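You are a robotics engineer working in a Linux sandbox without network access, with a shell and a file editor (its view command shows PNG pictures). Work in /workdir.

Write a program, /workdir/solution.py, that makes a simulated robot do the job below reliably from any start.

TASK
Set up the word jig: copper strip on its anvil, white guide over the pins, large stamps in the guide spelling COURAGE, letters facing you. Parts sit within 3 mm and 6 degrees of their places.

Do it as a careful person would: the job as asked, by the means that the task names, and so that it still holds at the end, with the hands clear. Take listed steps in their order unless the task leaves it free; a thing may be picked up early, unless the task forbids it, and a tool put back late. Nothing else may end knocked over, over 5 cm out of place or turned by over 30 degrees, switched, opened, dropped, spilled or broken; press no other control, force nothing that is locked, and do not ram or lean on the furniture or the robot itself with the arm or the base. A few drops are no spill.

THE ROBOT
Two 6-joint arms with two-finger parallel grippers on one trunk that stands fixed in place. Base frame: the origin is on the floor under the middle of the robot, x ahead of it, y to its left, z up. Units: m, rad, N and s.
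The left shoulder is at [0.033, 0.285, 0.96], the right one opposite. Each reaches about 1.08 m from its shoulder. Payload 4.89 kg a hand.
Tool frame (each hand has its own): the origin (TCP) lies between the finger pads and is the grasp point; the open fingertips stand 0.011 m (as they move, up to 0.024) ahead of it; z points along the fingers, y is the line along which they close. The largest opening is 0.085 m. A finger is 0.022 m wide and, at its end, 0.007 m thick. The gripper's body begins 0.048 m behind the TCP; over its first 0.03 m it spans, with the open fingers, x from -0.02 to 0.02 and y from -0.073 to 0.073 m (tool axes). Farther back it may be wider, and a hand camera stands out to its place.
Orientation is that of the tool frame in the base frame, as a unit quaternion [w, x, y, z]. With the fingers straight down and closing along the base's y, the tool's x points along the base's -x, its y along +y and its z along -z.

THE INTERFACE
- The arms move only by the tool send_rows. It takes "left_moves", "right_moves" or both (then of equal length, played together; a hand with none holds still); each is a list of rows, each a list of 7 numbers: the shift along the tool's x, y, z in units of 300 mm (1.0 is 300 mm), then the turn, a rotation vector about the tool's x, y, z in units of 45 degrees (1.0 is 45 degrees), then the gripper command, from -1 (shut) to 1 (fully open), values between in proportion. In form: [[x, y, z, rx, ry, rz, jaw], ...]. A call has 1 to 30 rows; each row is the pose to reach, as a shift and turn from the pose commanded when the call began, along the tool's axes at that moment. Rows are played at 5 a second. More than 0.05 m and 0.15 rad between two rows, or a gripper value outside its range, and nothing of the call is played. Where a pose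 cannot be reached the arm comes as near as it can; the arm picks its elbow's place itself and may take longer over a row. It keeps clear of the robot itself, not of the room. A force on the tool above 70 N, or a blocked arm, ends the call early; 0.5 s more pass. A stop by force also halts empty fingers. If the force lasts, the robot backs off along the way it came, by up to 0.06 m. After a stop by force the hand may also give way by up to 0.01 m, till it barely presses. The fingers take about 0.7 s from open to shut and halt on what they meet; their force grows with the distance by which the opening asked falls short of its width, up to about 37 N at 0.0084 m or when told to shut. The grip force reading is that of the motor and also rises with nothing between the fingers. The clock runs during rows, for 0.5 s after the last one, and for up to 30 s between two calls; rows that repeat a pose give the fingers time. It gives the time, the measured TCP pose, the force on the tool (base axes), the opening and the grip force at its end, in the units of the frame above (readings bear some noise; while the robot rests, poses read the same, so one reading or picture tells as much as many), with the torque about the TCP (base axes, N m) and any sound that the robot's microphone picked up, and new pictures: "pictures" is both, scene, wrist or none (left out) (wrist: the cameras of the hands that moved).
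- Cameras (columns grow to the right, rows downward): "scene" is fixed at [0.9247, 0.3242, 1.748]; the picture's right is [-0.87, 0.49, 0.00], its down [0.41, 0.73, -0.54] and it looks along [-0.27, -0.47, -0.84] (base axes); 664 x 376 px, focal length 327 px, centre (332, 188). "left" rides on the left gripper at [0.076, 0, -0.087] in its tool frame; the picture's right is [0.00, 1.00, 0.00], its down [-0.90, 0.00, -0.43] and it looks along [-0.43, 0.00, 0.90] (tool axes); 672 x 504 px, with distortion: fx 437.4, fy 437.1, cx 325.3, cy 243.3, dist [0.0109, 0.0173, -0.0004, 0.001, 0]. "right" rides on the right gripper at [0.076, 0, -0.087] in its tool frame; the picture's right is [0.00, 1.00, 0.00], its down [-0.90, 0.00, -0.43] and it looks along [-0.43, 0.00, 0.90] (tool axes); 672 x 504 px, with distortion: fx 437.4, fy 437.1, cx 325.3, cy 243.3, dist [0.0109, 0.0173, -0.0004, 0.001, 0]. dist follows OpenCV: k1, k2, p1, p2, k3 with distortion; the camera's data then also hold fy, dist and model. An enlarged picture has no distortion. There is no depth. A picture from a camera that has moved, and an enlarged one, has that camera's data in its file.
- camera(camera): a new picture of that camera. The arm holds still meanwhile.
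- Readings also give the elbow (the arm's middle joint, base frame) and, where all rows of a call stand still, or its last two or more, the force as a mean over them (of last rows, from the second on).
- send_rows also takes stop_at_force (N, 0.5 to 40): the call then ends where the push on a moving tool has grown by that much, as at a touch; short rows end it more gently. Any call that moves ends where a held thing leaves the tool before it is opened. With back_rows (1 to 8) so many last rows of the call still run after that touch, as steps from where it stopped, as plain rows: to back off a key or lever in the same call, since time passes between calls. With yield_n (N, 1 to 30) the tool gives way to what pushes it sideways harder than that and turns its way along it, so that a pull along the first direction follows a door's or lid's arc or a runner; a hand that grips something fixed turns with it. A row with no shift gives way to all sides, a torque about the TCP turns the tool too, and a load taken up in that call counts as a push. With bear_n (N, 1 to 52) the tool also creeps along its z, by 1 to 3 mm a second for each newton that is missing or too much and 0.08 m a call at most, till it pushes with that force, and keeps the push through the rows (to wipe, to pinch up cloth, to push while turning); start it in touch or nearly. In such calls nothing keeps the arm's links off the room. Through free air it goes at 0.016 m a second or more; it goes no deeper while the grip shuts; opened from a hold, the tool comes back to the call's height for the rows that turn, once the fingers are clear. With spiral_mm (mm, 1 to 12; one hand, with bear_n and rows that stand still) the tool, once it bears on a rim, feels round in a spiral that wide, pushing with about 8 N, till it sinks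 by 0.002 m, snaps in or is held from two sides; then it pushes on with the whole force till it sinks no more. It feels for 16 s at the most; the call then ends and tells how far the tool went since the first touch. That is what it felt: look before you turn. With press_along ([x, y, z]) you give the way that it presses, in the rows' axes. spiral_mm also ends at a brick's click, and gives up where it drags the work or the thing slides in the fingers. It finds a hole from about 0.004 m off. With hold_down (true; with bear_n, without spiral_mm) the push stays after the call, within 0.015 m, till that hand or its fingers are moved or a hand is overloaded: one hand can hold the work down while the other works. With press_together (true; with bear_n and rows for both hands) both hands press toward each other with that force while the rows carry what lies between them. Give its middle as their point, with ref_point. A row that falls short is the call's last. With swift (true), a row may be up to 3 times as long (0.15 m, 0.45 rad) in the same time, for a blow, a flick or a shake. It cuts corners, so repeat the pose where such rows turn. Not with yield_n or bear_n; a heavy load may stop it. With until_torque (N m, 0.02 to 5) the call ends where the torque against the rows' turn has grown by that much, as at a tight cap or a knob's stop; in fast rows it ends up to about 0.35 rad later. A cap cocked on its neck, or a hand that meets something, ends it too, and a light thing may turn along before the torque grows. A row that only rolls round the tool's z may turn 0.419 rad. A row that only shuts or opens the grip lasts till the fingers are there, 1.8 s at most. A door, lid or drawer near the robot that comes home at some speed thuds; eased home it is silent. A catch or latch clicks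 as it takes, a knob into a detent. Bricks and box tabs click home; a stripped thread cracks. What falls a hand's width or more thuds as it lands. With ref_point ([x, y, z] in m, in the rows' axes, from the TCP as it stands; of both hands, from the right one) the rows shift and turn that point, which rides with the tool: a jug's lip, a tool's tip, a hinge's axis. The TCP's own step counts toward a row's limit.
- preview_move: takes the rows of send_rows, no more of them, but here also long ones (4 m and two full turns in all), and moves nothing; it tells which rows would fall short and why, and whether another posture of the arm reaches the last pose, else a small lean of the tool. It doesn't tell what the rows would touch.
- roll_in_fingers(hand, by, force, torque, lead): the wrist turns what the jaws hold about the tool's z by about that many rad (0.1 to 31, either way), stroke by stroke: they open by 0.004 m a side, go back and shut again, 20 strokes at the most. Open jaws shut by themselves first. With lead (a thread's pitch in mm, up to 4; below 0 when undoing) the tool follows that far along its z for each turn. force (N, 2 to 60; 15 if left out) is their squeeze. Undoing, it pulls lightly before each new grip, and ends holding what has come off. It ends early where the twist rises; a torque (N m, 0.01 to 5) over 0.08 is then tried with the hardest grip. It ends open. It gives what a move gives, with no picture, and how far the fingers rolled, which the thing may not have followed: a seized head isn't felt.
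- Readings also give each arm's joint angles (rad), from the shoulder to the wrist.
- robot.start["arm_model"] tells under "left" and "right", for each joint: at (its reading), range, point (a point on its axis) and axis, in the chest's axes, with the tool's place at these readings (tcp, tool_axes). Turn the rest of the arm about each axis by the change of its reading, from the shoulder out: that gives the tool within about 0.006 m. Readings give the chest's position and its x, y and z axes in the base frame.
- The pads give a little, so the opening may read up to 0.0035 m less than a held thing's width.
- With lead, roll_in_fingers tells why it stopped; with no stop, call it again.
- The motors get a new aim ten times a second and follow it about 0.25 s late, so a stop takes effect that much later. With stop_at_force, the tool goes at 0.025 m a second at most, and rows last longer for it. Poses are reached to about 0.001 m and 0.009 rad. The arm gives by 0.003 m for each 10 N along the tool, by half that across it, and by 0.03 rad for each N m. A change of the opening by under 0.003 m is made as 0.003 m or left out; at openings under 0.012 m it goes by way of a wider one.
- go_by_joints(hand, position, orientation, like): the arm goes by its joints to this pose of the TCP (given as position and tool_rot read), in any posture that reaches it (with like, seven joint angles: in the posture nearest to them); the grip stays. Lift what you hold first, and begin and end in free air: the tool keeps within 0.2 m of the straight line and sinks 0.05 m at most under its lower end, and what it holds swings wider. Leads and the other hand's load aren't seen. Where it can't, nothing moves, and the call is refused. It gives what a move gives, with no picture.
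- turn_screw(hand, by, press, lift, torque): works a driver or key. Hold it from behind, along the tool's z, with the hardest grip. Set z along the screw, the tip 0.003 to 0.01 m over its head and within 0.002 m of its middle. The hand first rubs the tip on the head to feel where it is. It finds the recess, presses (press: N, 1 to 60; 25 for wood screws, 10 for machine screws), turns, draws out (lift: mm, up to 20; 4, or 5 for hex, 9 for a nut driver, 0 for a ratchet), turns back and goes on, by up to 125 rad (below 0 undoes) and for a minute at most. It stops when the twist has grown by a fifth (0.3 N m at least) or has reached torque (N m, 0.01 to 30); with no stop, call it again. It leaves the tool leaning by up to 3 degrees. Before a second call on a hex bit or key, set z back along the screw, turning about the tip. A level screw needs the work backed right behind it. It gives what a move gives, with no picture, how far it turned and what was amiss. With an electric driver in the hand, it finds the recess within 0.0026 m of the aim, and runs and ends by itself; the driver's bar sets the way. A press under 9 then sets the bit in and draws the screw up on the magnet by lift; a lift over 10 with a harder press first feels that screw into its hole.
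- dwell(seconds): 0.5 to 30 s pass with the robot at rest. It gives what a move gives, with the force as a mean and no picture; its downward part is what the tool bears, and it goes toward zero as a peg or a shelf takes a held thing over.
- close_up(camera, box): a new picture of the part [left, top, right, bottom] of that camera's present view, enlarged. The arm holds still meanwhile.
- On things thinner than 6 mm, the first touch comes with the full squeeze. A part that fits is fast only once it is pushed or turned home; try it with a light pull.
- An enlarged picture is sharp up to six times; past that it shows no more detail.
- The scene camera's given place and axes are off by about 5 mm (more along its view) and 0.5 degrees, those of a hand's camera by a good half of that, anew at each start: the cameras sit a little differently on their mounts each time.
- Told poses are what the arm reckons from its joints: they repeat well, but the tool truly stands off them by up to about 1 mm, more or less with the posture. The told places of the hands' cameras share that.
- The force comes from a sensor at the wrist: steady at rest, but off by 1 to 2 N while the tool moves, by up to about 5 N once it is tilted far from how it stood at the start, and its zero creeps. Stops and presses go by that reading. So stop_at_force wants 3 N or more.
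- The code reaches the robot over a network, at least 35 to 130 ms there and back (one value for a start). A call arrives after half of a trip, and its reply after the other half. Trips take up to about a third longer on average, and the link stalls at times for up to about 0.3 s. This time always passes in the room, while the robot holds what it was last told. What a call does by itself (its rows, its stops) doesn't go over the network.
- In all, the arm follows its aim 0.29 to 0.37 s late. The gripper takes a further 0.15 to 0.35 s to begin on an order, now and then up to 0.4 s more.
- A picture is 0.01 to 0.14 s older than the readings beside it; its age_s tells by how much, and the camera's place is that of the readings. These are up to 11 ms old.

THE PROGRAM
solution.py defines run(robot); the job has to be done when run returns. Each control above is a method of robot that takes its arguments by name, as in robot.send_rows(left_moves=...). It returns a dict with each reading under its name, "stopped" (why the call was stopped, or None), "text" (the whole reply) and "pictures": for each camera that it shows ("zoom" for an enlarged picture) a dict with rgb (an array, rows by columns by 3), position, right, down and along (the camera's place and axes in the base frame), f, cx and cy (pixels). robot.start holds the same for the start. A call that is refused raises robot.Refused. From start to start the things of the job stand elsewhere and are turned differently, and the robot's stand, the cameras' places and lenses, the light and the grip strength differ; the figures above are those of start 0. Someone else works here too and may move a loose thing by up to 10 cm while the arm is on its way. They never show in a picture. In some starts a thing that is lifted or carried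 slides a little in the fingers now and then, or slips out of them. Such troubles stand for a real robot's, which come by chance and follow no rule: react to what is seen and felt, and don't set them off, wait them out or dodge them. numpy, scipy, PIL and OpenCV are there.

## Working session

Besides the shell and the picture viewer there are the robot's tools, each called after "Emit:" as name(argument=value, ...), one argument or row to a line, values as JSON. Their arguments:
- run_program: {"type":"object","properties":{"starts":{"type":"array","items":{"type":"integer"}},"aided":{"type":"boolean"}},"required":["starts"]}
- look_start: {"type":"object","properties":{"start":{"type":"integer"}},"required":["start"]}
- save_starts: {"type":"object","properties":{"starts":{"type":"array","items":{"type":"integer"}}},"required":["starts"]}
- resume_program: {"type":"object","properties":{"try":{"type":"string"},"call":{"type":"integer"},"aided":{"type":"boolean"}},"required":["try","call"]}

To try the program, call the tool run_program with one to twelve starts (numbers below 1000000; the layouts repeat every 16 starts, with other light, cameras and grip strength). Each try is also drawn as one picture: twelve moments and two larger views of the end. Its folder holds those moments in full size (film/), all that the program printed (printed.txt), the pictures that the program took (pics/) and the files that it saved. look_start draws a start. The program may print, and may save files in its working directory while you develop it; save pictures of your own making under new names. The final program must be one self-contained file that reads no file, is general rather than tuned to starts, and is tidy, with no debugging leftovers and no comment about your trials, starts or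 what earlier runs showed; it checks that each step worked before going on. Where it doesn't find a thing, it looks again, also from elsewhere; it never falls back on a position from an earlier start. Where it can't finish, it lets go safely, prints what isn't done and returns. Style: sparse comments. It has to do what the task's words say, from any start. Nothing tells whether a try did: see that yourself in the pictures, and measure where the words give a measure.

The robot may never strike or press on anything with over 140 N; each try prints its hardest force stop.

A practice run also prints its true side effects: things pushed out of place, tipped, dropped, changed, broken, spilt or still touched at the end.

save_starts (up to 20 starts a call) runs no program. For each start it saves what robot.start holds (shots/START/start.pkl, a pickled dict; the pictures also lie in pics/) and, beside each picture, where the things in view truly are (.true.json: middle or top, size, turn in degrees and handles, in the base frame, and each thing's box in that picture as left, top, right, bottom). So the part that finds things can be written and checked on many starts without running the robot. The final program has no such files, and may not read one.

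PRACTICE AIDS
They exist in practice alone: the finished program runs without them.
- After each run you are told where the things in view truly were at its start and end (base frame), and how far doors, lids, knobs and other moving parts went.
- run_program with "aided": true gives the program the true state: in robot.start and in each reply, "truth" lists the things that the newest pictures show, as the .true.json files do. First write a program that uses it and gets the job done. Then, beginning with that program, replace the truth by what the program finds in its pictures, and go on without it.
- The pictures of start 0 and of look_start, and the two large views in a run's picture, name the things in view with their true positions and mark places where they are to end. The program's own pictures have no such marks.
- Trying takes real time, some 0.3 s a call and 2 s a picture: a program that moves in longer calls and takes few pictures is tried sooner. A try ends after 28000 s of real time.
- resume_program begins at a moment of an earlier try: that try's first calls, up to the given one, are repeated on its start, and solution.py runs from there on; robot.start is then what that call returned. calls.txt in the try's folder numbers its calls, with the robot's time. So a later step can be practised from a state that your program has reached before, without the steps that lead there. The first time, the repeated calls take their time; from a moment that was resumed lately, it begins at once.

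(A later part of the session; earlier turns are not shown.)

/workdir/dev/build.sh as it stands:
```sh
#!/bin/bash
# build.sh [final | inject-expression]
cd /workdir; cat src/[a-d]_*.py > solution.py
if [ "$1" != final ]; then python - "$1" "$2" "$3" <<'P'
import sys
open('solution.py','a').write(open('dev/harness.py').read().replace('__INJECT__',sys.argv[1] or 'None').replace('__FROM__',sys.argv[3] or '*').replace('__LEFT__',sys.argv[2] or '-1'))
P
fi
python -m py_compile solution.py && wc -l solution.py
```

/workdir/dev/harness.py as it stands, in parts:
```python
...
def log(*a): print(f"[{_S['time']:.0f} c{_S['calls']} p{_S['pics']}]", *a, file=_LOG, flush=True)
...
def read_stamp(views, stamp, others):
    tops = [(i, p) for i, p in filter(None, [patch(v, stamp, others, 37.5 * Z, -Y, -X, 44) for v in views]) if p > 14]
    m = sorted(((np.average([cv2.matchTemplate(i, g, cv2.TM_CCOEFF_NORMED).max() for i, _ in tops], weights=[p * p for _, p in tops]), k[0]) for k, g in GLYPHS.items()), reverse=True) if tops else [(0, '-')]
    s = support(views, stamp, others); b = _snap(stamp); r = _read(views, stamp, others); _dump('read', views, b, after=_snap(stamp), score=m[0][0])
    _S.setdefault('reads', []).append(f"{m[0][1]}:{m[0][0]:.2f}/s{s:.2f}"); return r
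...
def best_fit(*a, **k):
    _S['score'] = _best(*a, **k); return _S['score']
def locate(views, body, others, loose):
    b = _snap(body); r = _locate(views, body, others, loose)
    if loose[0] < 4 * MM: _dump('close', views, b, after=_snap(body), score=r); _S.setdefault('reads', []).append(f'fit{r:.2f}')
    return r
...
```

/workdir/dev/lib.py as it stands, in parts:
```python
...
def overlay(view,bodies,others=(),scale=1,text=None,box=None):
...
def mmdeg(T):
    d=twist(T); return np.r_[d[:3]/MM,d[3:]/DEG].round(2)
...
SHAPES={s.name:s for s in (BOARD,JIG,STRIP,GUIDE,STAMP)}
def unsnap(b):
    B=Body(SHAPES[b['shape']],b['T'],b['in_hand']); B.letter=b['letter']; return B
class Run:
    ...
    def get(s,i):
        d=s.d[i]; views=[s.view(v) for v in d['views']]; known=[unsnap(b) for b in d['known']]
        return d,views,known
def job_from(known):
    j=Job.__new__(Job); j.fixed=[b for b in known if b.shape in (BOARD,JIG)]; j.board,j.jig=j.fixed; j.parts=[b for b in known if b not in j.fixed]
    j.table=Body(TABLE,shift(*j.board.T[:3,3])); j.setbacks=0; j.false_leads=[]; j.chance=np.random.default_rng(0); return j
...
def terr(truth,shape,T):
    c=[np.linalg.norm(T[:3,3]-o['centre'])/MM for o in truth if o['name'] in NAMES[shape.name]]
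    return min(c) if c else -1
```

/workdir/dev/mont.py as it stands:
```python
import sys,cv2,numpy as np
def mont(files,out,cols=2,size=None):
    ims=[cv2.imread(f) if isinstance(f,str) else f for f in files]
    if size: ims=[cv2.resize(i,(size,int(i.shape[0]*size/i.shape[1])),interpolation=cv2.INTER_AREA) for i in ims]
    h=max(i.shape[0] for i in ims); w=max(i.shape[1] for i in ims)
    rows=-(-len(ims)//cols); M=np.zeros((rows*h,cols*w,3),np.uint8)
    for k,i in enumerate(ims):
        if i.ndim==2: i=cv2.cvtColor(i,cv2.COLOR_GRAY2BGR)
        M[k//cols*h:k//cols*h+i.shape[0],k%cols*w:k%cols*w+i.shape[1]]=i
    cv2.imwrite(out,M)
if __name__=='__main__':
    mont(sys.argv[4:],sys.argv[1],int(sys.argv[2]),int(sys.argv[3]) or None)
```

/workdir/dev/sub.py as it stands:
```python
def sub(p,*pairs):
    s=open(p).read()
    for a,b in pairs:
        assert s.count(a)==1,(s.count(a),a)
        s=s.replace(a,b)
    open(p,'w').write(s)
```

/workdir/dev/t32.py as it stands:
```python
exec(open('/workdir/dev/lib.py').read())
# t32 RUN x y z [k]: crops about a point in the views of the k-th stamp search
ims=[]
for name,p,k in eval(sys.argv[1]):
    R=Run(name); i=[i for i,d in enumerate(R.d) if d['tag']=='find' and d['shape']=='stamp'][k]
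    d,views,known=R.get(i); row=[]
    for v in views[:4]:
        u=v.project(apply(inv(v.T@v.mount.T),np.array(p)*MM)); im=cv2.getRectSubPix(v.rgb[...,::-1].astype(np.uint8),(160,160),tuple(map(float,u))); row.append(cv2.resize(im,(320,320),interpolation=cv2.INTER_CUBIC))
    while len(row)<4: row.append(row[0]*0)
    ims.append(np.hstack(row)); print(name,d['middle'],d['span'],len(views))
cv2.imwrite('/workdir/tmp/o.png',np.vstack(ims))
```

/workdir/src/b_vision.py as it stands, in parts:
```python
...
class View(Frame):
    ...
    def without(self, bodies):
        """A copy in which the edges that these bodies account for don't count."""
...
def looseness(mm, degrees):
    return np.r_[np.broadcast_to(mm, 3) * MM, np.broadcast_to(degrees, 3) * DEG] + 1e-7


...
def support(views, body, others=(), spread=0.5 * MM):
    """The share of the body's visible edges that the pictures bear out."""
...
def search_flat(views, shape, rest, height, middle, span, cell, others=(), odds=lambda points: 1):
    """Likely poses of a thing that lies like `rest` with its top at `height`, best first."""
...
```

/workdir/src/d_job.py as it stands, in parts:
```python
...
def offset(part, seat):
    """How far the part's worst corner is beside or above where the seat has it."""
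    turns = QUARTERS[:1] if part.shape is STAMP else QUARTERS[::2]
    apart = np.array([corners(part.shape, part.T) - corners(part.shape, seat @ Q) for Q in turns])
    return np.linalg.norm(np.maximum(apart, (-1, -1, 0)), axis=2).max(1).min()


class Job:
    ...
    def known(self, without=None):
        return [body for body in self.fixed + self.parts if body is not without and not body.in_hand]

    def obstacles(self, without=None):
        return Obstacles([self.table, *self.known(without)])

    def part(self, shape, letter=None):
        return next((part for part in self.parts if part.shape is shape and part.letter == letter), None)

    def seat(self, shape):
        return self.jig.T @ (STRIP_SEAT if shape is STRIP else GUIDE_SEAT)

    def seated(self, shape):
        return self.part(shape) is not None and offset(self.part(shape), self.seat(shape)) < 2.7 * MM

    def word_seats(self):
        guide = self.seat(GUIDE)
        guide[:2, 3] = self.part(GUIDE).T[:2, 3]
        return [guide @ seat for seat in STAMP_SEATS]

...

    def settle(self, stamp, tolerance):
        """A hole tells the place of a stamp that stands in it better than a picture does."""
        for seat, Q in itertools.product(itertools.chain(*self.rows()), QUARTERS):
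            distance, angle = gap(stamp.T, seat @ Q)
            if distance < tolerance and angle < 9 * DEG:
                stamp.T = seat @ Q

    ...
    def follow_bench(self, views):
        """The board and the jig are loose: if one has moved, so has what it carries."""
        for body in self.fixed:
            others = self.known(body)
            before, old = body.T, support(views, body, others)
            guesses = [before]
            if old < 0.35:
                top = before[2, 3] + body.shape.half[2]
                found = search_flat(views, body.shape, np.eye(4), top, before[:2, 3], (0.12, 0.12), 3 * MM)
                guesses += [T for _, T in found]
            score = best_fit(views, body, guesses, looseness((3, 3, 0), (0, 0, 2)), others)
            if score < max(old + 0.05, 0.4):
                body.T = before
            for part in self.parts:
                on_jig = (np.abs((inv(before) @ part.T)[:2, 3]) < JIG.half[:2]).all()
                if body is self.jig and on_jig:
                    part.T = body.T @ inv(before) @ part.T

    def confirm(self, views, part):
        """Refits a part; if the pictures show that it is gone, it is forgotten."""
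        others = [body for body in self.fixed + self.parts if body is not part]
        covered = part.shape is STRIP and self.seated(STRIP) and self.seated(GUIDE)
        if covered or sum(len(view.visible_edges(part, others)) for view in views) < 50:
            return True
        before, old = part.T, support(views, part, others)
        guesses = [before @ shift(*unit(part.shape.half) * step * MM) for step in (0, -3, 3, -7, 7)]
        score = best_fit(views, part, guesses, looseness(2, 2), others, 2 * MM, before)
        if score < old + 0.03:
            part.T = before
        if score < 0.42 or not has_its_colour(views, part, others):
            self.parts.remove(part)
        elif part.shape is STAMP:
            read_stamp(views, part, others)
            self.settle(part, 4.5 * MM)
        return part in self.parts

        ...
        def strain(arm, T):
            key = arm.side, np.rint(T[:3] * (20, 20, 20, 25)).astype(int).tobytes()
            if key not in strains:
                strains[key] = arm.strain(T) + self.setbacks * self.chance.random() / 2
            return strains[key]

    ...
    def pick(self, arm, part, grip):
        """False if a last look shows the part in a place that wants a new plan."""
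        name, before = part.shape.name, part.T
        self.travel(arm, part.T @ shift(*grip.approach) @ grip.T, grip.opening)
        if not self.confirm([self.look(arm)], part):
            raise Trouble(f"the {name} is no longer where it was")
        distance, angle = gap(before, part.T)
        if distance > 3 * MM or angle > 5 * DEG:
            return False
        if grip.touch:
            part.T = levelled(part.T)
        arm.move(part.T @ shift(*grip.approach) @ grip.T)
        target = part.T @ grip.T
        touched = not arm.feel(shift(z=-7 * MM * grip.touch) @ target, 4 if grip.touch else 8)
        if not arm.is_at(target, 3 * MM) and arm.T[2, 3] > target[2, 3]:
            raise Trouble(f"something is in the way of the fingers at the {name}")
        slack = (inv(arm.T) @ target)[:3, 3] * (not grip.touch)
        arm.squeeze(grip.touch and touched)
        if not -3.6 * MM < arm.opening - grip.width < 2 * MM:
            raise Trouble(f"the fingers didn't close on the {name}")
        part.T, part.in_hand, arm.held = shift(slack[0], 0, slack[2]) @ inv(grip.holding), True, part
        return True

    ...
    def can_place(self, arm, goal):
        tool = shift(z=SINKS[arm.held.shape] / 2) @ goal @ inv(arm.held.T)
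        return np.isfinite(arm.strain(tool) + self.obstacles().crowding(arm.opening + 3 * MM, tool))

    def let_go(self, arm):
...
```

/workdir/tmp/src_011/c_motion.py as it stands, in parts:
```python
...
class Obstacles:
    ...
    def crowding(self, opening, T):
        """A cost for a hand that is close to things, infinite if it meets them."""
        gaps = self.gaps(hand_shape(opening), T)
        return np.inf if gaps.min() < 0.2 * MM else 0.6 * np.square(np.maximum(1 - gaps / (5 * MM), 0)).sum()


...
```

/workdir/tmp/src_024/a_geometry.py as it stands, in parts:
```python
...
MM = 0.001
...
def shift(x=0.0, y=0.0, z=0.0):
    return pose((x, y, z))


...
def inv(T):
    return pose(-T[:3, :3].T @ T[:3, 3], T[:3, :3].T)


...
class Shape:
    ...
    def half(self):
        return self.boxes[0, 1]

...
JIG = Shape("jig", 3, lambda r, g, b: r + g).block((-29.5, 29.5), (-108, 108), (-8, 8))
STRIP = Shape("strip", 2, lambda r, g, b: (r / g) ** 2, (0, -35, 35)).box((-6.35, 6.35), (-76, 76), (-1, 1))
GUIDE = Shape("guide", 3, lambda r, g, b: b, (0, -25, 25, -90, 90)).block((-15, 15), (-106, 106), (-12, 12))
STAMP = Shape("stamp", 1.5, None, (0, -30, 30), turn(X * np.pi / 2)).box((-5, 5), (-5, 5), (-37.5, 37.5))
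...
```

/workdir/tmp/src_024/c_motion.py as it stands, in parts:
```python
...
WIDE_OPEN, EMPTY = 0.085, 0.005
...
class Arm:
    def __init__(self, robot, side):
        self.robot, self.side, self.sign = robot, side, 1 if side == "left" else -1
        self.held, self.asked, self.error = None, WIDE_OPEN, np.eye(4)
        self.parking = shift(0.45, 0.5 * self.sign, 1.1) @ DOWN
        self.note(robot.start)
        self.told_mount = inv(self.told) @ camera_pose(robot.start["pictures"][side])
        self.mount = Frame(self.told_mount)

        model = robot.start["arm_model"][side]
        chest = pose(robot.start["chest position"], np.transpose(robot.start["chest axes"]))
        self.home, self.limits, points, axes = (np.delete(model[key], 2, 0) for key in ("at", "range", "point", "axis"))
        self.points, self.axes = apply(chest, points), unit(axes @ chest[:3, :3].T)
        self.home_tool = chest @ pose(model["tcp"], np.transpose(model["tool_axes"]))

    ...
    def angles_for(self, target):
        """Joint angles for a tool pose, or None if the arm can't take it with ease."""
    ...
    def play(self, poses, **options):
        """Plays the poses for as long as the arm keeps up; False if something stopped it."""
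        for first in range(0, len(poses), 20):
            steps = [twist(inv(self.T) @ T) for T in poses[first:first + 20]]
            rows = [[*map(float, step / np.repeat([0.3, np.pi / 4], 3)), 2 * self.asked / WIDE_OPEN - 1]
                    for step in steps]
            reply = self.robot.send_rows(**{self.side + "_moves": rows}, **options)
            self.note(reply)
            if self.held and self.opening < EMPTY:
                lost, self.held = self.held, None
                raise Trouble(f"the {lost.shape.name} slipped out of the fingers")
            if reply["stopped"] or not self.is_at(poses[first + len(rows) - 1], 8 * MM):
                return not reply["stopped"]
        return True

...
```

View /workdir/tmp/o.png

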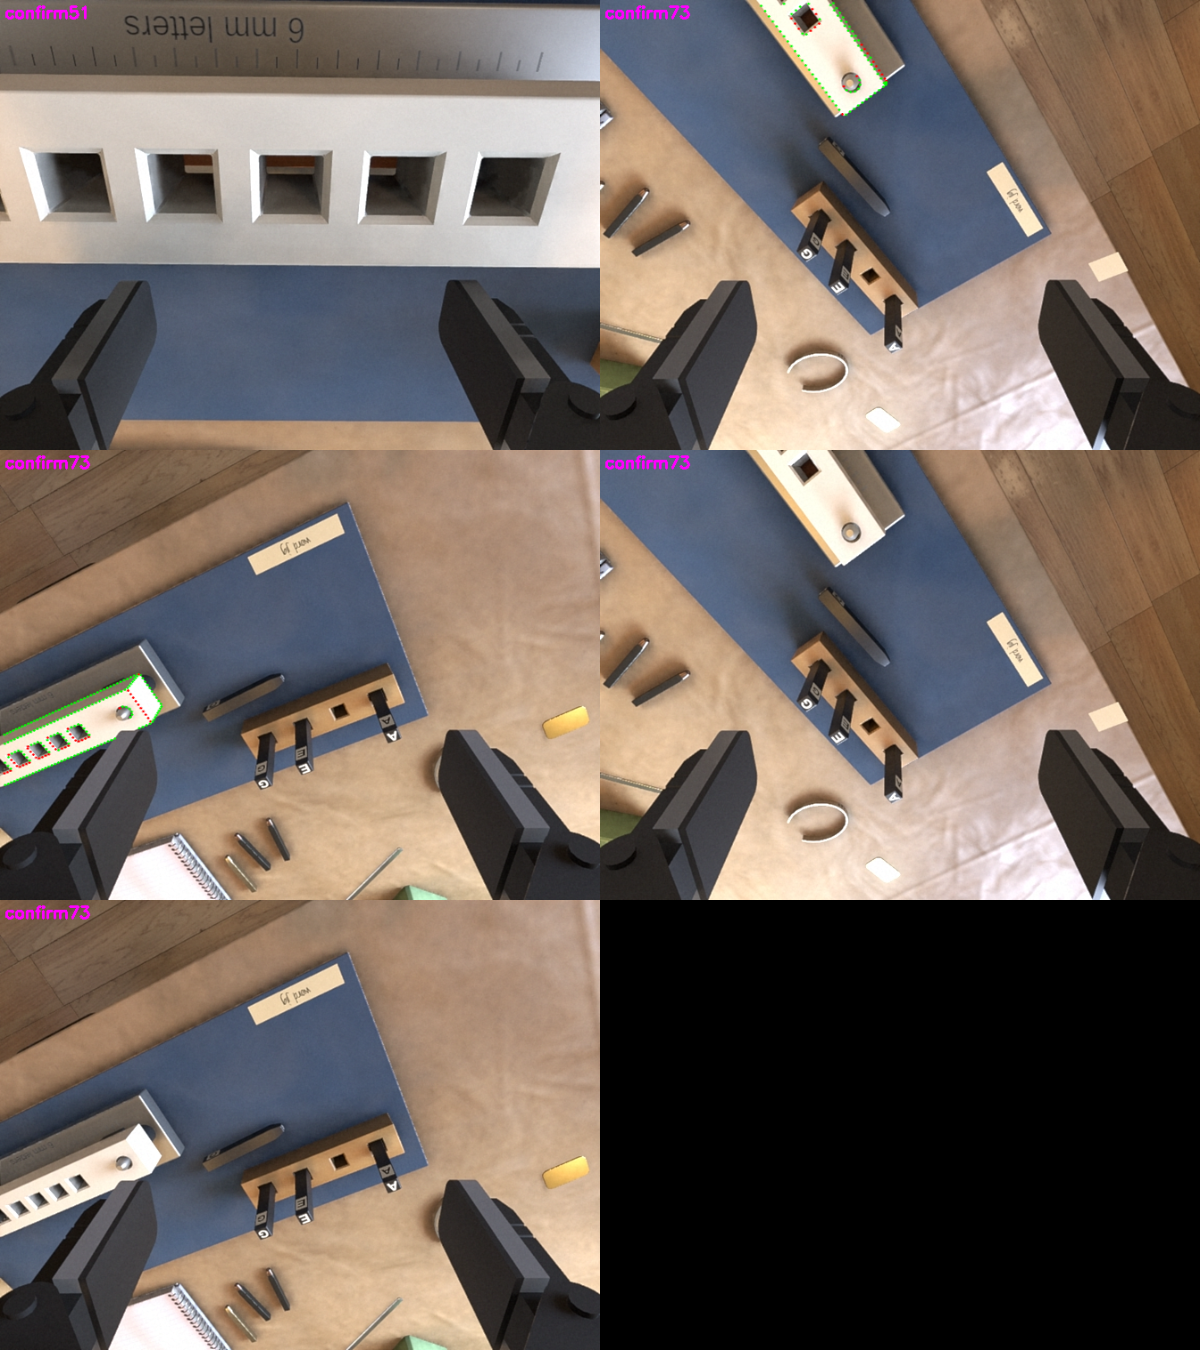

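```bash
cd /workdir && cat > dev/t34.py <<'E'
exec(open('/workdir/dev/lib.py').read())
import re
G=[];S=[]
for f in sorted(glob.glob('runs/0[12]*/dumps.pkl')):
    try: D=pickle.load(open(f,'rb'))
    except Exception: continue
    g=s=0
    for d in D:
        if len(d['known'])<4: continue
        j=job_from([unsnap(b) for b in d['known']])
        if j.part(GUIDE) and not j.part(GUIDE).in_hand:
            o=offset(j.part(GUIDE),j.seat(GUIDE))/MM
            if o<8: g=max(g,o)
        if j.part(STRIP) and not j.part(STRIP).in_hand:
            o=offset(j.part(STRIP),j.seat(STRIP))/MM
            if o<8: s=max(s,o)
    G.append(round(g,1)); S.append(round(s,1))
print(sorted(G)[-25:]); print(sorted(S)[-25:])
J=np.array([(int(a),float(b)) for f in glob.glob('runs/024*/log.txt') for a,b in re.findall(r'jig(\d+)/([\d.]+)',open(f).read())])
for lo,hi in((0,30),(30,60),(60,999)): k=(J[:,0]>=lo)&(J[:,0]<hi); print(lo,hi,k.sum(),np.sort(J[k,1])[:8])
E
python dev/t34.py
```

```text
[0.0, 0.0, 0.0, 0.0, 0, 0, 0.4, 0.5, 0.5, 0.5, 0.6, 0.6, 0.6, 0.6, 0.7, 0.7, 0.7, 0.8, 0.9, 0.9, 1.1, 1.2, 1.3, 2.2, 3.3]
[1.1, 1.2, 1.2, 1.2, 1.2, 1.2, 1.3, 1.3, 1.3, 1.3, 1.3, 1.3, 1.4, 1.4, 1.5, 1.5, 1.6, 1.6, 1.7, 1.8, 1.8, 1.8, 1.9, 2.0, 2.1]
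0 30 19 [0. 0. 0. 0. 0. 0. 0. 0.]
30 60 2 [0.49 0.58]
60 999 55 [0.42 0.42 0.47 0.49 0.52 0.54 0.57 0.58]
```

```bash
cd /workdir && python - <<'E'
exec(open('dev/sub.py').read())
sub('src/c_motion.py',
('self.held and self.opening < EMPTY','self.held and self.opening < self.held_width - 4.5 * MM'),
('self.held, self.asked, self.error = None, WIDE_OPEN, np.eye(4)','self.held, self.held_width, self.asked, self.error = None, 0, WIDE_OPEN, np.eye(4)'))
sub('src/d_job.py',
('''        part.T, part.in_hand, arm.held = shift(slack[0], 0, slack[2]) @ inv(grip.holding), True, part
''','''        part.T, part.in_hand = shift(slack[0], 0, slack[2]) @ inv(grip.holding), True
        arm.held, arm.held_width = part, grip.width
'''),
('''        return np.isfinite(arm.strain(tool) + self.obstacles().crowding(arm.opening + 3 * MM, tool))
''','''        return arm.angles_for(tool) is not None and np.isfinite(self.obstacles().crowding(arm.opening + 3 * MM, tool))
'''),
('''            others = self.known(body)
            before, old = body.T, support(views, body, others)
            guesses = [before]
            if old < 0.35:
                top = before[2, 3] + body.shape.half[2]
                found = search_flat(views, body.shape, np.eye(4), top, before[:2, 3], (0.12, 0.12), 3 * MM)
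                guesses += [T for _, T in found]
            score = best_fit(views, body, guesses, looseness((3, 3, 0), (0, 0, 2)), others)
            if score < max(old + 0.05, 0.4):
                body.T = before
            for part in self.parts:
                on_jig = (np.abs((inv(before) @ part.T)[:2, 3]) < JIG.half[:2]).all()
                if body is self.jig and on_jig:
                    part.T = body.T @ inv(before) @ part.T
''','''            riders = [part for part in self.parts if body is self.jig
                      and (np.abs((inv(body.T) @ part.T)[:2, 3]) < JIG.half[:2]).all()]
            before = {member: member.T for member in (body, *riders)}
            old = [support(views, member, self.known(member)) for member in before]
            guesses = [body.T]
            if old[0] < 0.35:
                top = body.T[2, 3] + body.shape.half[2]
                found = search_flat(views, body.shape, np.eye(4), top, body.T[:2, 3], (0.12, 0.12), 3 * MM)
                guesses += [T for _, T in found]
            score = best_fit(views, body, guesses, looseness((3, 3, 0), (0, 0, 2)), self.known(body))
            for part in riders:
                part.T = body.T @ inv(before[body]) @ part.T
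            if score < 0.4 or sum(support(views, member, self.known(member)) for member in before) < sum(old) + 0.1:
                for member, T in before.items():
                    member.T = T
'''),
('''        covered = part.shape is STRIP and self.seated(STRIP) and self.seated(GUIDE)
        if covered or sum(''','''        if self.built_in(part) or sum('''),
('''    def settle(self, stamp, tolerance):''','''    def built_in(self, part):
        """Whether the part is in its place with the next one on it."""
        if part.shape is STAMP or not (self.seated(part.shape) and self.seated(GUIDE)):
            return False
        return part.shape is STRIP or any(map(self.stamp_in, self.word_seats()))

    def settle(self, stamp, tolerance):'''))
E
dev/build.sh 'drops(stamp=0.7)'
```

```text
1627 solution.py
```

Emit:
run_program(
  starts=[73,74,75,76,77,78],
  aided=true,
)

```text
start 73: the program ran to its end; ended at 1195 s after 609 calls; force stops 0; side effects: none; picture: runs/028_start73/film.png
truly, at the start (base frame, m): copper strip middle [0.69, -0.258, 0.822], turned -90.0 degrees; stamp guide middle [0.795, -0.05, 0.821], turned -90.0 degrees; large letter stamp middle [0.78, 0.174, 0.846], turned -90.0 degrees; large letter stamp middle [0.78, -0.242, 0.846], turned -90.0 degrees; large letter stamp middle [0.78, -0.306, 0.846], turned -90.0 degrees; large letter stamp middle [0.78, -0.274, 0.846], turned -90.0 degrees; large letter stamp middle [0.78, 0.206, 0.846], turned -90.0 degrees; large letter stamp middle [0.78, 0.11, 0.846], turned -90.0 degrees; large letter stamp middle [0.78, 0.142, 0.846], turned -90.0 degrees; finished cuff bracelet middle [0.902, 0.25, 0.803], turned -10.0 degrees; brass key tag middle [0.895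, 0.35, 0.801], turned -85.0 degrees; spare letter stamp middle [0.78, -0.21, 0.846], turned -90.0 degrees; word jig middle [0.695, -0.05, 0.842], turned -90.0 degrees
truly, at the end (base frame, m): stamp guide middle [0.695, -0.05, 0.857], turned -90.0 degrees; large letter stamp middle [0.695, 0.004, 0.876], turned -90.0 degrees; large letter stamp middle [0.695, -0.014, 0.876], turned -90.0 degrees; large letter stamp middle [0.695, -0.032, 0.876], turned -90.0 degrees; large letter stamp middle [0.695, -0.049, 0.876], turned -90.0 degrees; large letter stamp middle [0.695, -0.068, 0.876], turned -90.0 degrees; large letter stamp middle [0.695, -0.086, 0.876], turned -90.0 degrees; large letter stamp middle [0.696, -0.104, 0.876], turned -90.0 degrees
truly, parts that move: silverware drawer slides from 0 (shut) to 330 (open) mm: 0 at the start, 0 to 0 on the way, 0 at the end; silver blank length turns from 0 (shut) to 75 (open) degrees: 0 at the start, 0 to 0 on the way, 0 at the end; tool drawer slides from 0 (shut) to 330 (open) mm: 0 at the start, 0 to 0 on the way, 0 at the end; silver blank length turns from 0 (shut) to 75 (open) degrees: 0 at the start, 0 to 0 on the way, 0 at the end; silver blank length turns from 0 (shut) to 75 (open) degrees: 0 at the start, 0 to 0 on the way, 0 at the end; silver blank length turns from 0 (shut) to 75 (open) degrees: 0 at the start, 0 to 0 on the way, 0 at the end
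Setback: the stamp slipped out of the fingers.
Setback: the stamp slipped out of the fingers.
Setback: the stamp slipped out of the fingers.
Setback: the stamp slipped out of the fingers.
The jig is set up for COURAGE.

start 74: the program ran to its end; ended at 1422 s after 711 calls; force stops 0; side effects: none; picture: runs/028_start74/film.png
truly, at the start (base frame, m): copper strip middle [0.74, -0.108, 0.822], turned -90.0 degrees; stamp guide middle [0.845, 0.1, 0.821], turned -90.0 degrees; large letter stamp middle [0.83, 0.324, 0.846], turned -90.0 degrees; large letter stamp middle [0.83, -0.092, 0.846], turned -90.0 degrees; large letter stamp middle [0.83, -0.156, 0.846], turned -90.0 degrees; large letter stamp middle [0.83, -0.124, 0.846], turned -90.0 degrees; large letter stamp middle [0.83, 0.356, 0.846], turned -90.0 degrees; large letter stamp middle [0.83, 0.26, 0.846], turned -90.0 degrees; large letter stamp middle [0.83, 0.292, 0.846], turned -90.0 degrees; spare letter stamp middle [0.83, -0.06, 0.846], turned -90.0 degrees; word jig middle [0.745, 0.1, 0.842], turned -90.0 degrees; brass key tag middle [0.945, 0.5, 0.801], turned -85.0 degrees; finished cuff bracelet middle [0.952, 0.4, 0.803], turned -10.0 degrees; blue work board middle [0.785, 0.1, 0.815], turned -90.0 degrees
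truly, at the end (base frame, m): stamp guide middle [0.745, 0.1, 0.857], turned -90.0 degrees; large letter stamp middle [0.745, 0.154, 0.876], turned -90.0 degrees; large letter stamp middle [0.745, 0.136, 0.876], turned -90.0 degrees; large letter stamp middle [0.745, 0.119, 0.876], turned -90.0 degrees; large letter stamp middle [0.783, 0.134, 0.814], turned 178.0 degrees; large letter stamp middle [0.83, 0.356, 0.846], turned -90.0 degrees; large letter stamp middle [0.83, 0.26, 0.846], turned -90.0 degrees; large letter stamp middle [0.83, 0.292, 0.846], turned -90.0 degrees
truly, parts that move: silverware drawer slides from 0 (shut) to 330 (open) mm: 0 at the start, 0 to 0 on the way, 0 at the end; silver blank length turns from 0 (shut) to 75 (open) degrees: 0 at the start, 0 to 0 on the way, 0 at the end; tool drawer slides from 0 (shut) to 330 (open) mm: 0 at the start, 0 to 0 on the way, 0 at the end; silver blank length turns from 0 (shut) to 75 (open) degrees: 0 at the start, 0 to 0 on the way, 0 at the end; silver blank length turns from 0 (shut) to 75 (open) degrees: 0 at the start, 0 to 0 on the way, 0 at the end; punch lever turns from 0 (shut) to 80 (open) degrees: -0 at the start, -0 to -0 on the way, -0 at the end; stock drawer slides from 0 (shut) to 330 (open) mm: 0 at the start, 0 to 0 on the way, 0 at the end; silver blank length turns from 0 (shut) to 75 (open) degrees: 0 at the start, 0 to 0 on the way, 0 at the end
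Setback: the stamp slipped out of the fingers.
Setback: the stamp slipped out of the fingers.
Setback: the stamp R isn't in sight.
Setback: the stamp R isn't in sight.
Setback: the stamp R isn't in sight.
Not in place: R, A, G, E.

start 75: the program ran to its end; ended at 1148 s after 584 calls; force stops 0; side effects: none; picture: runs/028_start75/film.png
truly, at the start (base frame, m): copper strip middle [0.79, -0.108, 0.822], turned -90.0 degrees; stamp guide middle [0.895, 0.1, 0.821], turned -90.0 degrees; large letter stamp middle [0.88, 0.324, 0.846], turned -90.0 degrees; large letter stamp middle [0.88, -0.092, 0.846], turned -90.0 degrees; large letter stamp middle [0.88, -0.156, 0.846], turned -90.0 degrees; large letter stamp middle [0.88, -0.124, 0.846], turned -90.0 degrees; large letter stamp middle [0.88, 0.356, 0.846], turned -90.0 degrees; large letter stamp middle [0.88, 0.26, 0.846], turned -90.0 degrees; large letter stamp middle [0.88, 0.292, 0.846], turned -90.0 degrees; word jig middle [0.795, 0.1, 0.842], turned -90.0 degrees; blue work board middle [0.835, 0.1, 0.815], turned -90.0 degrees; finished cuff bracelet middle [1.002, 0.401, 0.803], turned -10.0 degrees
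truly, at the end (base frame, m): stamp guide middle [0.795, 0.1, 0.857], turned -90.0 degrees; large letter stamp middle [0.795, 0.154, 0.876], turned -90.0 degrees; large letter stamp middle [0.795, 0.136, 0.876], turned -90.0 degrees; large letter stamp middle [0.795, 0.118, 0.876], turned -90.0 degrees; large letter stamp middle [0.795, 0.1, 0.876], turned -90.0 degrees; large letter stamp middle [0.795, 0.082, 0.876], turned -90.0 degrees; large letter stamp middle [0.795, 0.063, 0.876], turned -90.0 degrees; large letter stamp middle [0.796, 0.046, 0.876], turned -90.0 degrees
truly, parts that move: silverware drawer slides from 0 (shut) to 330 (open) mm: 0 at the start, 0 to 0 on the way, 0 at the end; silver blank length turns from 0 (shut) to 75 (open) degrees: 0 at the start, 0 to 0 on the way, 0 at the end; tool drawer slides from 0 (shut) to 330 (open) mm: 0 at the start, 0 to 0 on the way, 0 at the end; silver blank length turns from 0 (shut) to 75 (open) degrees: 0 at the start, 0 to 0 on the way, 0 at the end; silver blank length turns from 0 (shut) to 75 (open) degrees: 0 at the start, 0 to 0 on the way, 0 at the end; silver blank length turns from 0 (shut) to 75 (open) degrees: 0 at the start, 0 to 0 on the way, 0 at the end
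Setback: the stamp slipped out of the fingers.
Setback: the stamp slipped out of the fingers.
Setback: the stamp slipped out of the fingers.
The jig is set up for COURAGE.

start 76: the program ran to its end; ended at 1355 s after 683 calls; force stops 0; side effects: none; picture: runs/028_start76/film.png
truly, at the start (base frame, m): copper strip middle [0.69, -0.158, 0.822], turned -90.0 degrees; stamp guide middle [0.795, 0.05, 0.821], turned -90.0 degrees; large letter stamp middle [0.78, 0.274, 0.846], turned -90.0 degrees; large letter stamp middle [0.78, -0.142, 0.846], turned -90.0 degrees; large letter stamp middle [0.78, -0.206, 0.846], turned -90.0 degrees; large letter stamp middle [0.78, -0.174, 0.846], turned -90.0 degrees; large letter stamp middle [0.78, 0.306, 0.846], turned -90.0 degrees; large letter stamp middle [0.78, 0.21, 0.846], turned -90.0 degrees; large letter stamp middle [0.78, 0.242, 0.846], turned -90.0 degrees; spare letter stamp middle [0.78, -0.11, 0.846], turned -90.0 degrees; word jig middle [0.695, 0.05, 0.842], turned -90.0 degrees; blue work board middle [0.735, 0.05, 0.815], turned -90.0 degrees
truly, at the end (base frame, m): copper strip middle [0.695, 0.05, 0.838], turned -90.0 degrees; stamp guide middle [0.695, 0.051, 0.857], turned -90.0 degrees; large letter stamp middle [0.695, 0.104, 0.876], turned -90.0 degrees; large letter stamp middle [0.695, 0.086, 0.876], turned -90.0 degrees; large letter stamp middle [0.695, 0.068, 0.876], turned -90.0 degrees; large letter stamp middle [0.695, 0.05, 0.876], turned -90.0 degrees; large letter stamp middle [0.695, 0.032, 0.876], turned -90.0 degrees; large letter stamp middle [0.695, 0.015, 0.876], turned -90.0 degrees; large letter stamp middle [0.695, -0.003, 0.876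], turned -90.0 degrees; punch lever middle [0.875, -0.61, 1.048], turned to -0.0 degrees (shut 0.0, open 80.0)
truly, parts that move: punch lever turns from 0 (shut) to 80 (open) degrees: -0 at the start, -0 to -0 on the way, -0 at the end; silverware drawer slides from 0 (shut) to 330 (open) mm: 0 at the start, 0 to 0 on the way, 0 at the end; silver blank length turns from 0 (shut) to 75 (open) degrees: 0 at the start, 0 to 0 on the way, 0 at the end; tool drawer slides from 0 (shut) to 330 (open) mm: 0 at the start, 0 to 0 on the way, 0 at the end; silver blank length turns from 0 (shut) to 75 (open) degrees: 0 at the start, 0 to 0 on the way, 0 at the end; silver blank length turns from 0 (shut) to 75 (open) degrees: 0 at the start, 0 to 0 on the way, 0 at the end; silver blank length turns from 0 (shut) to 75 (open) degrees: 0 at the start, 0 to 0 on the way, 0 at the end
Setback: the stamp slipped out of the fingers.
Setback: the stamp slipped out of the fingers.
Setback: the stamp slipped out of the fingers.
Setback: the stamp slipped out of the fingers.
Setback: the stamp slipped out of the fingers.
The jig is set up for COURAGE.

start 77: the program ran to its end; ended at 1039 s after 545 calls; force stops 0; side effects: none; picture: runs/028_start77/film.png
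truly, at the start (base frame, m): copper strip middle [0.69, -0.258, 0.822], turned -90.0 degrees; stamp guide middle [0.795, -0.05, 0.821], turned -90.0 degrees; large letter stamp middle [0.78, 0.174, 0.846], turned -90.0 degrees; large letter stamp middle [0.78, -0.242, 0.846], turned -90.0 degrees; large letter stamp middle [0.78, -0.306, 0.846], turned -90.0 degrees; large letter stamp middle [0.78, -0.274, 0.846], turned -90.0 degrees; large letter stamp middle [0.78, 0.206, 0.846], turned -90.0 degrees; large letter stamp middle [0.78, 0.11, 0.846], turned -90.0 degrees; large letter stamp middle [0.78, 0.142, 0.846], turned -90.0 degrees; spare letter stamp middle [0.78, -0.21, 0.846], turned -90.0 degrees; finished cuff bracelet middle [0.902, 0.25, 0.803], turned -10.0 degrees; brass key tag middle [0.895, 0.35, 0.801], turned -85.0 degrees; word jig middle [0.695, -0.05, 0.842], turned -90.0 degrees; blue work board middle [0.735, -0.05, 0.815], turned -90.0 degrees; small letter stamp middle [0.915, 0.053, 0.803], turned -96.0 degrees; silver blank length middle [0.99, 0.156, 0.801], turned to 0.0 degrees (shut 0.0, open 75.0)
truly, at the end (base frame, m): stamp guide middle [0.695, -0.051, 0.857], turned -90.0 degrees; large letter stamp middle [0.695, 0.004, 0.876], turned -90.0 degrees; large letter stamp middle [0.695, -0.014, 0.876], turned -90.0 degrees; large letter stamp middle [0.695, -0.032, 0.876], turned -90.0 degrees; large letter stamp middle [0.695, -0.051, 0.876], turned -90.0 degrees; large letter stamp middle [0.695, -0.068, 0.876], turned -90.0 degrees; large letter stamp middle [0.696, -0.087, 0.876], turned -90.0 degrees; large letter stamp middle [0.696, -0.104, 0.876], turned -90.0 degrees
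truly, parts that move: silver blank length turns from 0 (shut) to 75 (open) degrees: 0 at the start, 0 to 0 on the way, 0 at the end; silverware drawer slides from 0 (shut) to 330 (open) mm: 0 at the start, 0 to 0 on the way, 0 at the end; silver blank length turns from 0 (shut) to 75 (open) degrees: 0 at the start, 0 to 0 on the way, 0 at the end; silver blank length turns from 0 (shut) to 75 (open) degrees: 0 at the start, 0 to 0 on the way, 0 at the end; tool drawer slides from 0 (shut) to 330 (open) mm: 0 at the start, 0 to 0 on the way, 0 at the end; silver blank length turns from 0 (shut) to 75 (open) degrees: 0 at the start, 0 to 0 on the way, 0 at the end
Setback: the stamp slipped out of the fingers.
Setback: the stamp slipped out of the fingers.
Setback: the stamp is no longer where it was.
Setback: the stamp slipped out of the fingers.
The jig is set up for COURAGE.

start 78: the program ran to its end; ended at 1805 s after 907 calls; force stops 0; side effects: none; picture: runs/028_start78/film.png
truly, at the start (base frame, m): copper strip middle [0.74, -0.108, 0.822], turned -90.0 degrees; stamp guide middle [0.845, 0.1, 0.821], turned -90.0 degrees; large letter stamp middle [0.83, 0.324, 0.846], turned -90.0 degrees; large letter stamp middle [0.83, -0.092, 0.846], turned -90.0 degrees; large letter stamp middle [0.83, -0.156, 0.846], turned -90.0 degrees; large letter stamp middle [0.83, -0.124, 0.846], turned -90.0 degrees; large letter stamp middle [0.83, 0.356, 0.846], turned -90.0 degrees; large letter stamp middle [0.83, 0.26, 0.846], turned -90.0 degrees; large letter stamp middle [0.83, 0.292, 0.846], turned -90.0 degrees
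truly, at the end (base frame, m): stamp guide middle [0.745, 0.101, 0.857], turned -90.0 degrees; large letter stamp middle [0.745, 0.154, 0.876], turned -90.0 degrees; large letter stamp middle [0.745, 0.136, 0.876], turned -90.0 degrees; large letter stamp middle [0.745, 0.118, 0.876], turned -90.0 degrees; large letter stamp middle [0.745, 0.1, 0.876], turned -90.0 degrees; large letter stamp middle [0.745, 0.082, 0.876], turned -90.0 degrees; large letter stamp middle [0.745, 0.064, 0.876], turned -90.0 degrees; large letter stamp middle [0.745, 0.047, 0.876], turned -90.0 degrees
truly, parts that move: silverware drawer slides from 0 (shut) to 330 (open) mm: 0 at the start, 0 to 0 on the way, 0 at the end; silver blank length turns from 0 (shut) to 75 (open) degrees: 0 at the start, 0 to 0 on the way, 0 at the end; tool drawer slides from 0 (shut) to 330 (open) mm: 0 at the start, 0 to 0 on the way, 0 at the end; silver blank length turns from 0 (shut) to 75 (open) degrees: 0 at the start, 0 to 0 on the way, 0 at the end; silver blank length turns from 0 (shut) to 75 (open) degrees: 0 at the start, 0 to 0 on the way, 0 at the end; silver blank length turns from 0 (shut) to 75 (open) degrees: 0 at the start, 0 to 0 on the way, 0 at the end; stock drawer slides from 0 (shut) to 330 (open) mm: 0 at the start, 0 to 0 on the way, 0 at the end
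Setback: the stamp slipped out of the fingers.
Setback: the stamp slipped out of the fingers.
Setback: the stamp slipped out of the fingers.
Setback: the stamp slipped out of the fingers.
Setback: the stamp slipped out of the fingers.
Setback: the stamp slipped out of the fingers.
Setback: the stamp is no longer where it was.
Setback: the stamp slipped out of the fingers.
Setback: the left arm didn't get where it was sent.
The jig is set up for COURAGE.
```

```bash
cd /workdir; grep -A60 -E "slipped" runs/028_start74/log.txt | grep -E "candidates|examine|find|Setback" | tail -n +4 | head -12 | cut -c1-170; grep -B7 -A1 "didn't get" runs/028_start78/log.txt | cut -c1-220; grep -h "felt 8 short by" runs/028*/log.txt | grep -E " (1[5-9]|[2-9][0-9])\.[0-9]?\]" | wc -l; python dev/t32.py "[('028_start74',(783,134,814),1)]"
```

```text
[491 c246 p67]  examine stamp  False fit0.51 C:0.46/s0.52 A:0.33/s0.49 from [784. 134. 813.] to [782. 133. 816.] r[-89.  15.  16.] err[-1.1 -0.9  1.9] true yaw 178.0 tilt
[491 c246 p67] find stamp False 45s
[581 c300 p86] candidates stamp 0.30@134 0.28@1 0.09@83 0.07@114
[638 c322 p94]  examine stamp  False fit0.46 -:0.00/s0.46 A:0.35/s0.48 from [700. 348. 812.] to [701. 343. 809.] r[-85.  35.  35.] err[-128.9  -13.   -37.4] true yaw -90.
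[666 c341 p102]  examine stamp  False fit0.51 A:0.37/s0.49 A:0.30/s0.51 from [784. 135. 813.] to [782. 134. 816.] r[-89.  16.  17.] err[-1.1  0.4  2. ] true yaw 178.0 til
[666 c341 p102] find stamp False 115s
[763 c398 p122] candidates stamp 0.17@1 0.07@96 0.07@95 0.05@66
[809 c414 p130]  examine stamp  False fit0.51 C:0.46/s0.54 C:0.23/s0.54 from [784. 134. 813.] to [782. 133. 816.] r[-60.  83.  83.] err[-1.  -0.9  1.9] true yaw 178.0 til
[809 c414 p130] find stamp False 62s
[809 c414] >>> Setback: the stamp R isn't in sight.
[842 c437 p138] candidates stamp 0.11@1 0.07@114 0.06@94 0.04@120
[842 c437 p138] find stamp False 11s
[1699 c841 p232]   lag left 19 rows [ 6.2 98.2] [787. 241. 894.]
[1700 c842 p232] TEXT ['left hand out of reach, approached as far as the arm can: row 1 (row 1: joint 6 at its end (1 is at the shoulder); short by 0.001 m and 0.087 rad)']
[1700 c842 p232]   lag left 19 rows [ 7.1 97.9] [787. 240. 894.]
[1701 c843 p232] TEXT ['left hand out of reach, approached as far as the arm can: row 1 (row 1: joint 6 at its end (1 is at the shoulder); short by 0.001 m and 0.087 rad)']
[1701 c843 p232]   lag left 19 rows [ 8.3 97.3] [787. 239. 893.]
[1702 c844 p232] TEXT ['left hand out of reach, approached as far as the arm can: row 1 (row 1: joint 6 at its end (1 is at the shoulder); short by 0.001 m and 0.087 rad)']
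[1702 c844 p232]   lag left 18 rows [ 8.7 97.3] [786. 238. 894.]
[1702 c844] >>> Setback: the left arm didn't get where it was sent.
[1707 c846 p233]  held stamp jig64/0.71 s0.69 w10.1 moved [-1.8 -0.1 -0.8  0.  -0.6 -0. ] [716. 260. 879.] r[ 1. -0. 90.] err[ 0.1  0.3 -0.4] true yaw 0.0 tilt 1
3
028_start74 [0.79 0.1 ] (0.22, 0.36) 7
```

View /workdir/tmp/o.png

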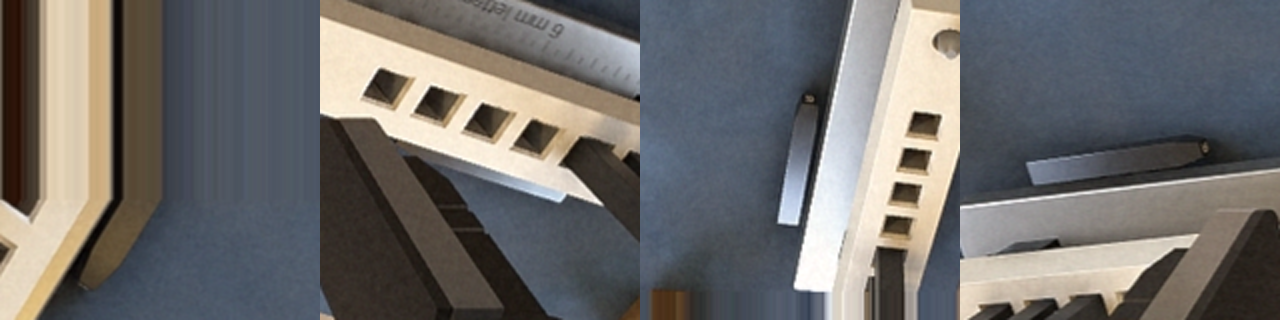

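```bash
cd /workdir && cat > dev/t35.py <<'E'
exec(open('/workdir/dev/lib.py').read())
R=Run(sys.argv[1]); i=[i for i,d in enumerate(R.d) if d['tag']=='close' and d['calls']==int(sys.argv[2])][0]
d,views,known=R.get(i); b=unsnap(d['after']); others=known[:-1]
masked=[v.without(others) for v in views]
ims=[]
for V in (masked,views):
    b2=unsnap(d['body']); s=locate(V,b2,others,looseness(3,8)); print(round(s,2),mmdeg(b2.T), round(support(masked,b2,others),2), round(support(views,b2,others),2), read_stamp(views,b2,others),b2.letter)
    ims.append(np.hstack([cv2.resize(overlay(v,[b2],others),(400,300)) for v in V[:3]]))
ims.append(np.hstack([cv2.resize(v.rgb[...,::-1].astype(np.uint8),(400,300)) for v in V[:3]]))
cv2.imwrite('tmp/o.png',np.vstack(ims)); print(len(views))
E
python dev/t35.py 028_start74 246;  grep -B14 "didn't get" runs/028_start78/log.txt | head -8 | cut -c1-250
```

```text
0.51 [781.94 133.06 815.9  -89.07  15.36  15.94] 0.51 0.52 False None
0.79 [783.59 133.82 813.51 -90.08  -1.96  -1.09] 0.67 0.79 False None
4
[1617 c801 p219]  confirm strip  True n0 s0.00>0.00 moved [0. 0. 0. 0. 0. 0.] [746. 101. 839.] r[-0.  2.  0.] err[1.  0.8 0.7] true yaw -90.0 tilt 0
[1629 c810 p223] inspect C:0.96/s0.78 O:0.97/s0.74 U:0.97/s0.77 R:0.96/s0.76 A:0.96/s0.76 G:0.96/s0.77 E:0.25/s0.12 => [('C', 0, 0.0), ('O', 0, 0.0), ('U', 0, 0.0), ('R', 0, 0.0), ('A', 0, 0.0), ('G', 0, 0.0), None]
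[1629 c810 p223] candidates stamp 0.42@1 0.08@84 0.08@95 0.06@95
[1665 c827 p231]  examine stamp E True fit0.68 E:0.93/s0.73 from [787. 139. 841.] to [787. 139. 840.] r[ -1. -39.   2.] err[0.3 0.8 0.3] true yaw -88.0 tilt 39 axis [-63.   0.  78.]
[1665 c827 p231] plan stamp E left cost 1.1 open 28 depth 13 z [   7.   -2. -100.] cam [100.   3.   6.] tip [ 1. -0.  0.] goal [830. 260. 846.] 2.4s
[1682 c832 p232]  confirm stamp E True n116 s0.69>0.69 moved [0. 0. 0. 0. 0. 0.] [787. 139. 840.] r[ -1. -39.   2.] err[0.3 0.8 0.3] true yaw -88.0 tilt 39 -:0.00/s0.69
[1699 c841 p232] TEXT ['left hand out of reach, approached as far as the arm can: row 1 (row 1: joint 6 at its end (1 is at the shoulder); short by 0.002 m and 0.105 rad)']
[1699 c841 p232]   lag left 19 rows [ 6.2 98.2] [787. 241. 894.]
```

View /workdir/tmp/o.png

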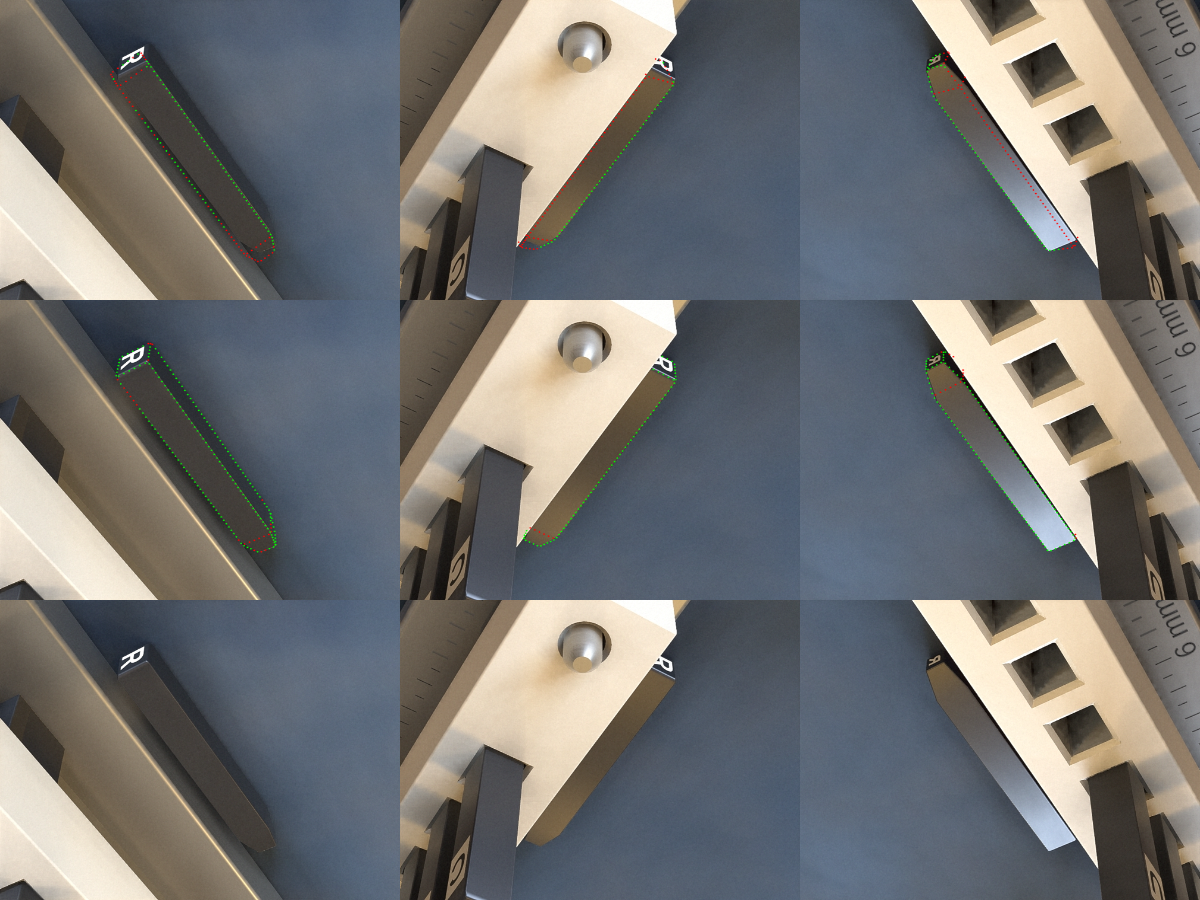

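```bash
cd /workdir && cat > dev/t36.py <<'E'
exec(open('/workdir/dev/lib.py').read())
from multiprocessing import Pool
cv2.setNumThreads(1)
def case(a):
    name,i=a; R=Run(name); d,views,known=R.get(i); others=known[:-1]; sh=SHAPES[d['body']['shape']]
    masked=[v.without(others) for v in views]; out=[]
    tr=[o for t in d['recent'] for o in t]
    for V in (masked,views):
        b=unsnap(d['body']); locate(V,b,others,looseness(3,8)); out+=[support(masked,b,others),terr(tr,sh,b.T)]
    return (name[6:],i,sh.name,*np.round(out,2))
if __name__=='__main__':
    names=[f.split('/')[-1] for p in sys.argv[1:] for f in sorted(glob.glob(f'/workdir/runs/{p}'))]
    cases=[(n,i) for n in names for i,d in enumerate(Run(n).d) if d['tag']=='close' and d['body']['shape']!='strip']
    with Pool(2) as P: res=P.map(case,cases,1)
    true=[r for r in res if 0<=min(r[4],r[6])<6]; false=[r for r in res if r not in true]
    print(len(true),'true; differing or weak:'); [print(r) for r in true if abs(r[3]-r[5])>0.04 or min(r[3],r[5])<0.64]
    print(len(false),'false; best',sorted([(r[3],r[5]) for r in false],key=max)[-6:])
E
python dev/t36.py '024_*' '028_*'; python -c "
import pickle,numpy as np
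print(np.array(pickle.load(open('shots/0/start.pkl','rb'))['arm_model']['left']['range']).round(2).tolist())"
```

```text
56 true; differing or weak:
('art74', 56, 'stamp', 0.51, 2.37, 0.67, 0.79)
('art74', 80, 'stamp', 0.51, 2.33, 0.67, 0.76)
('art74', 101, 'stamp', 0.51, 2.32, 0.66, 0.76)
('art77', 38, 'stamp', 0.6, 0.94, 0.59, 0.91)
28 false; best [(0.4, 0.4), (0.45, 0.39), (0.46, 0.41), (0.46, 0.41), (0.46, 0.48), (0.47, 0.49)]
[[-2.97, 2.97], [-1.66, 1.95], [0.0, 0.0], [0.03, 2.86], [-1.15, 4.76], [-2.97, 2.97], [-3.05, 3.05]]
```

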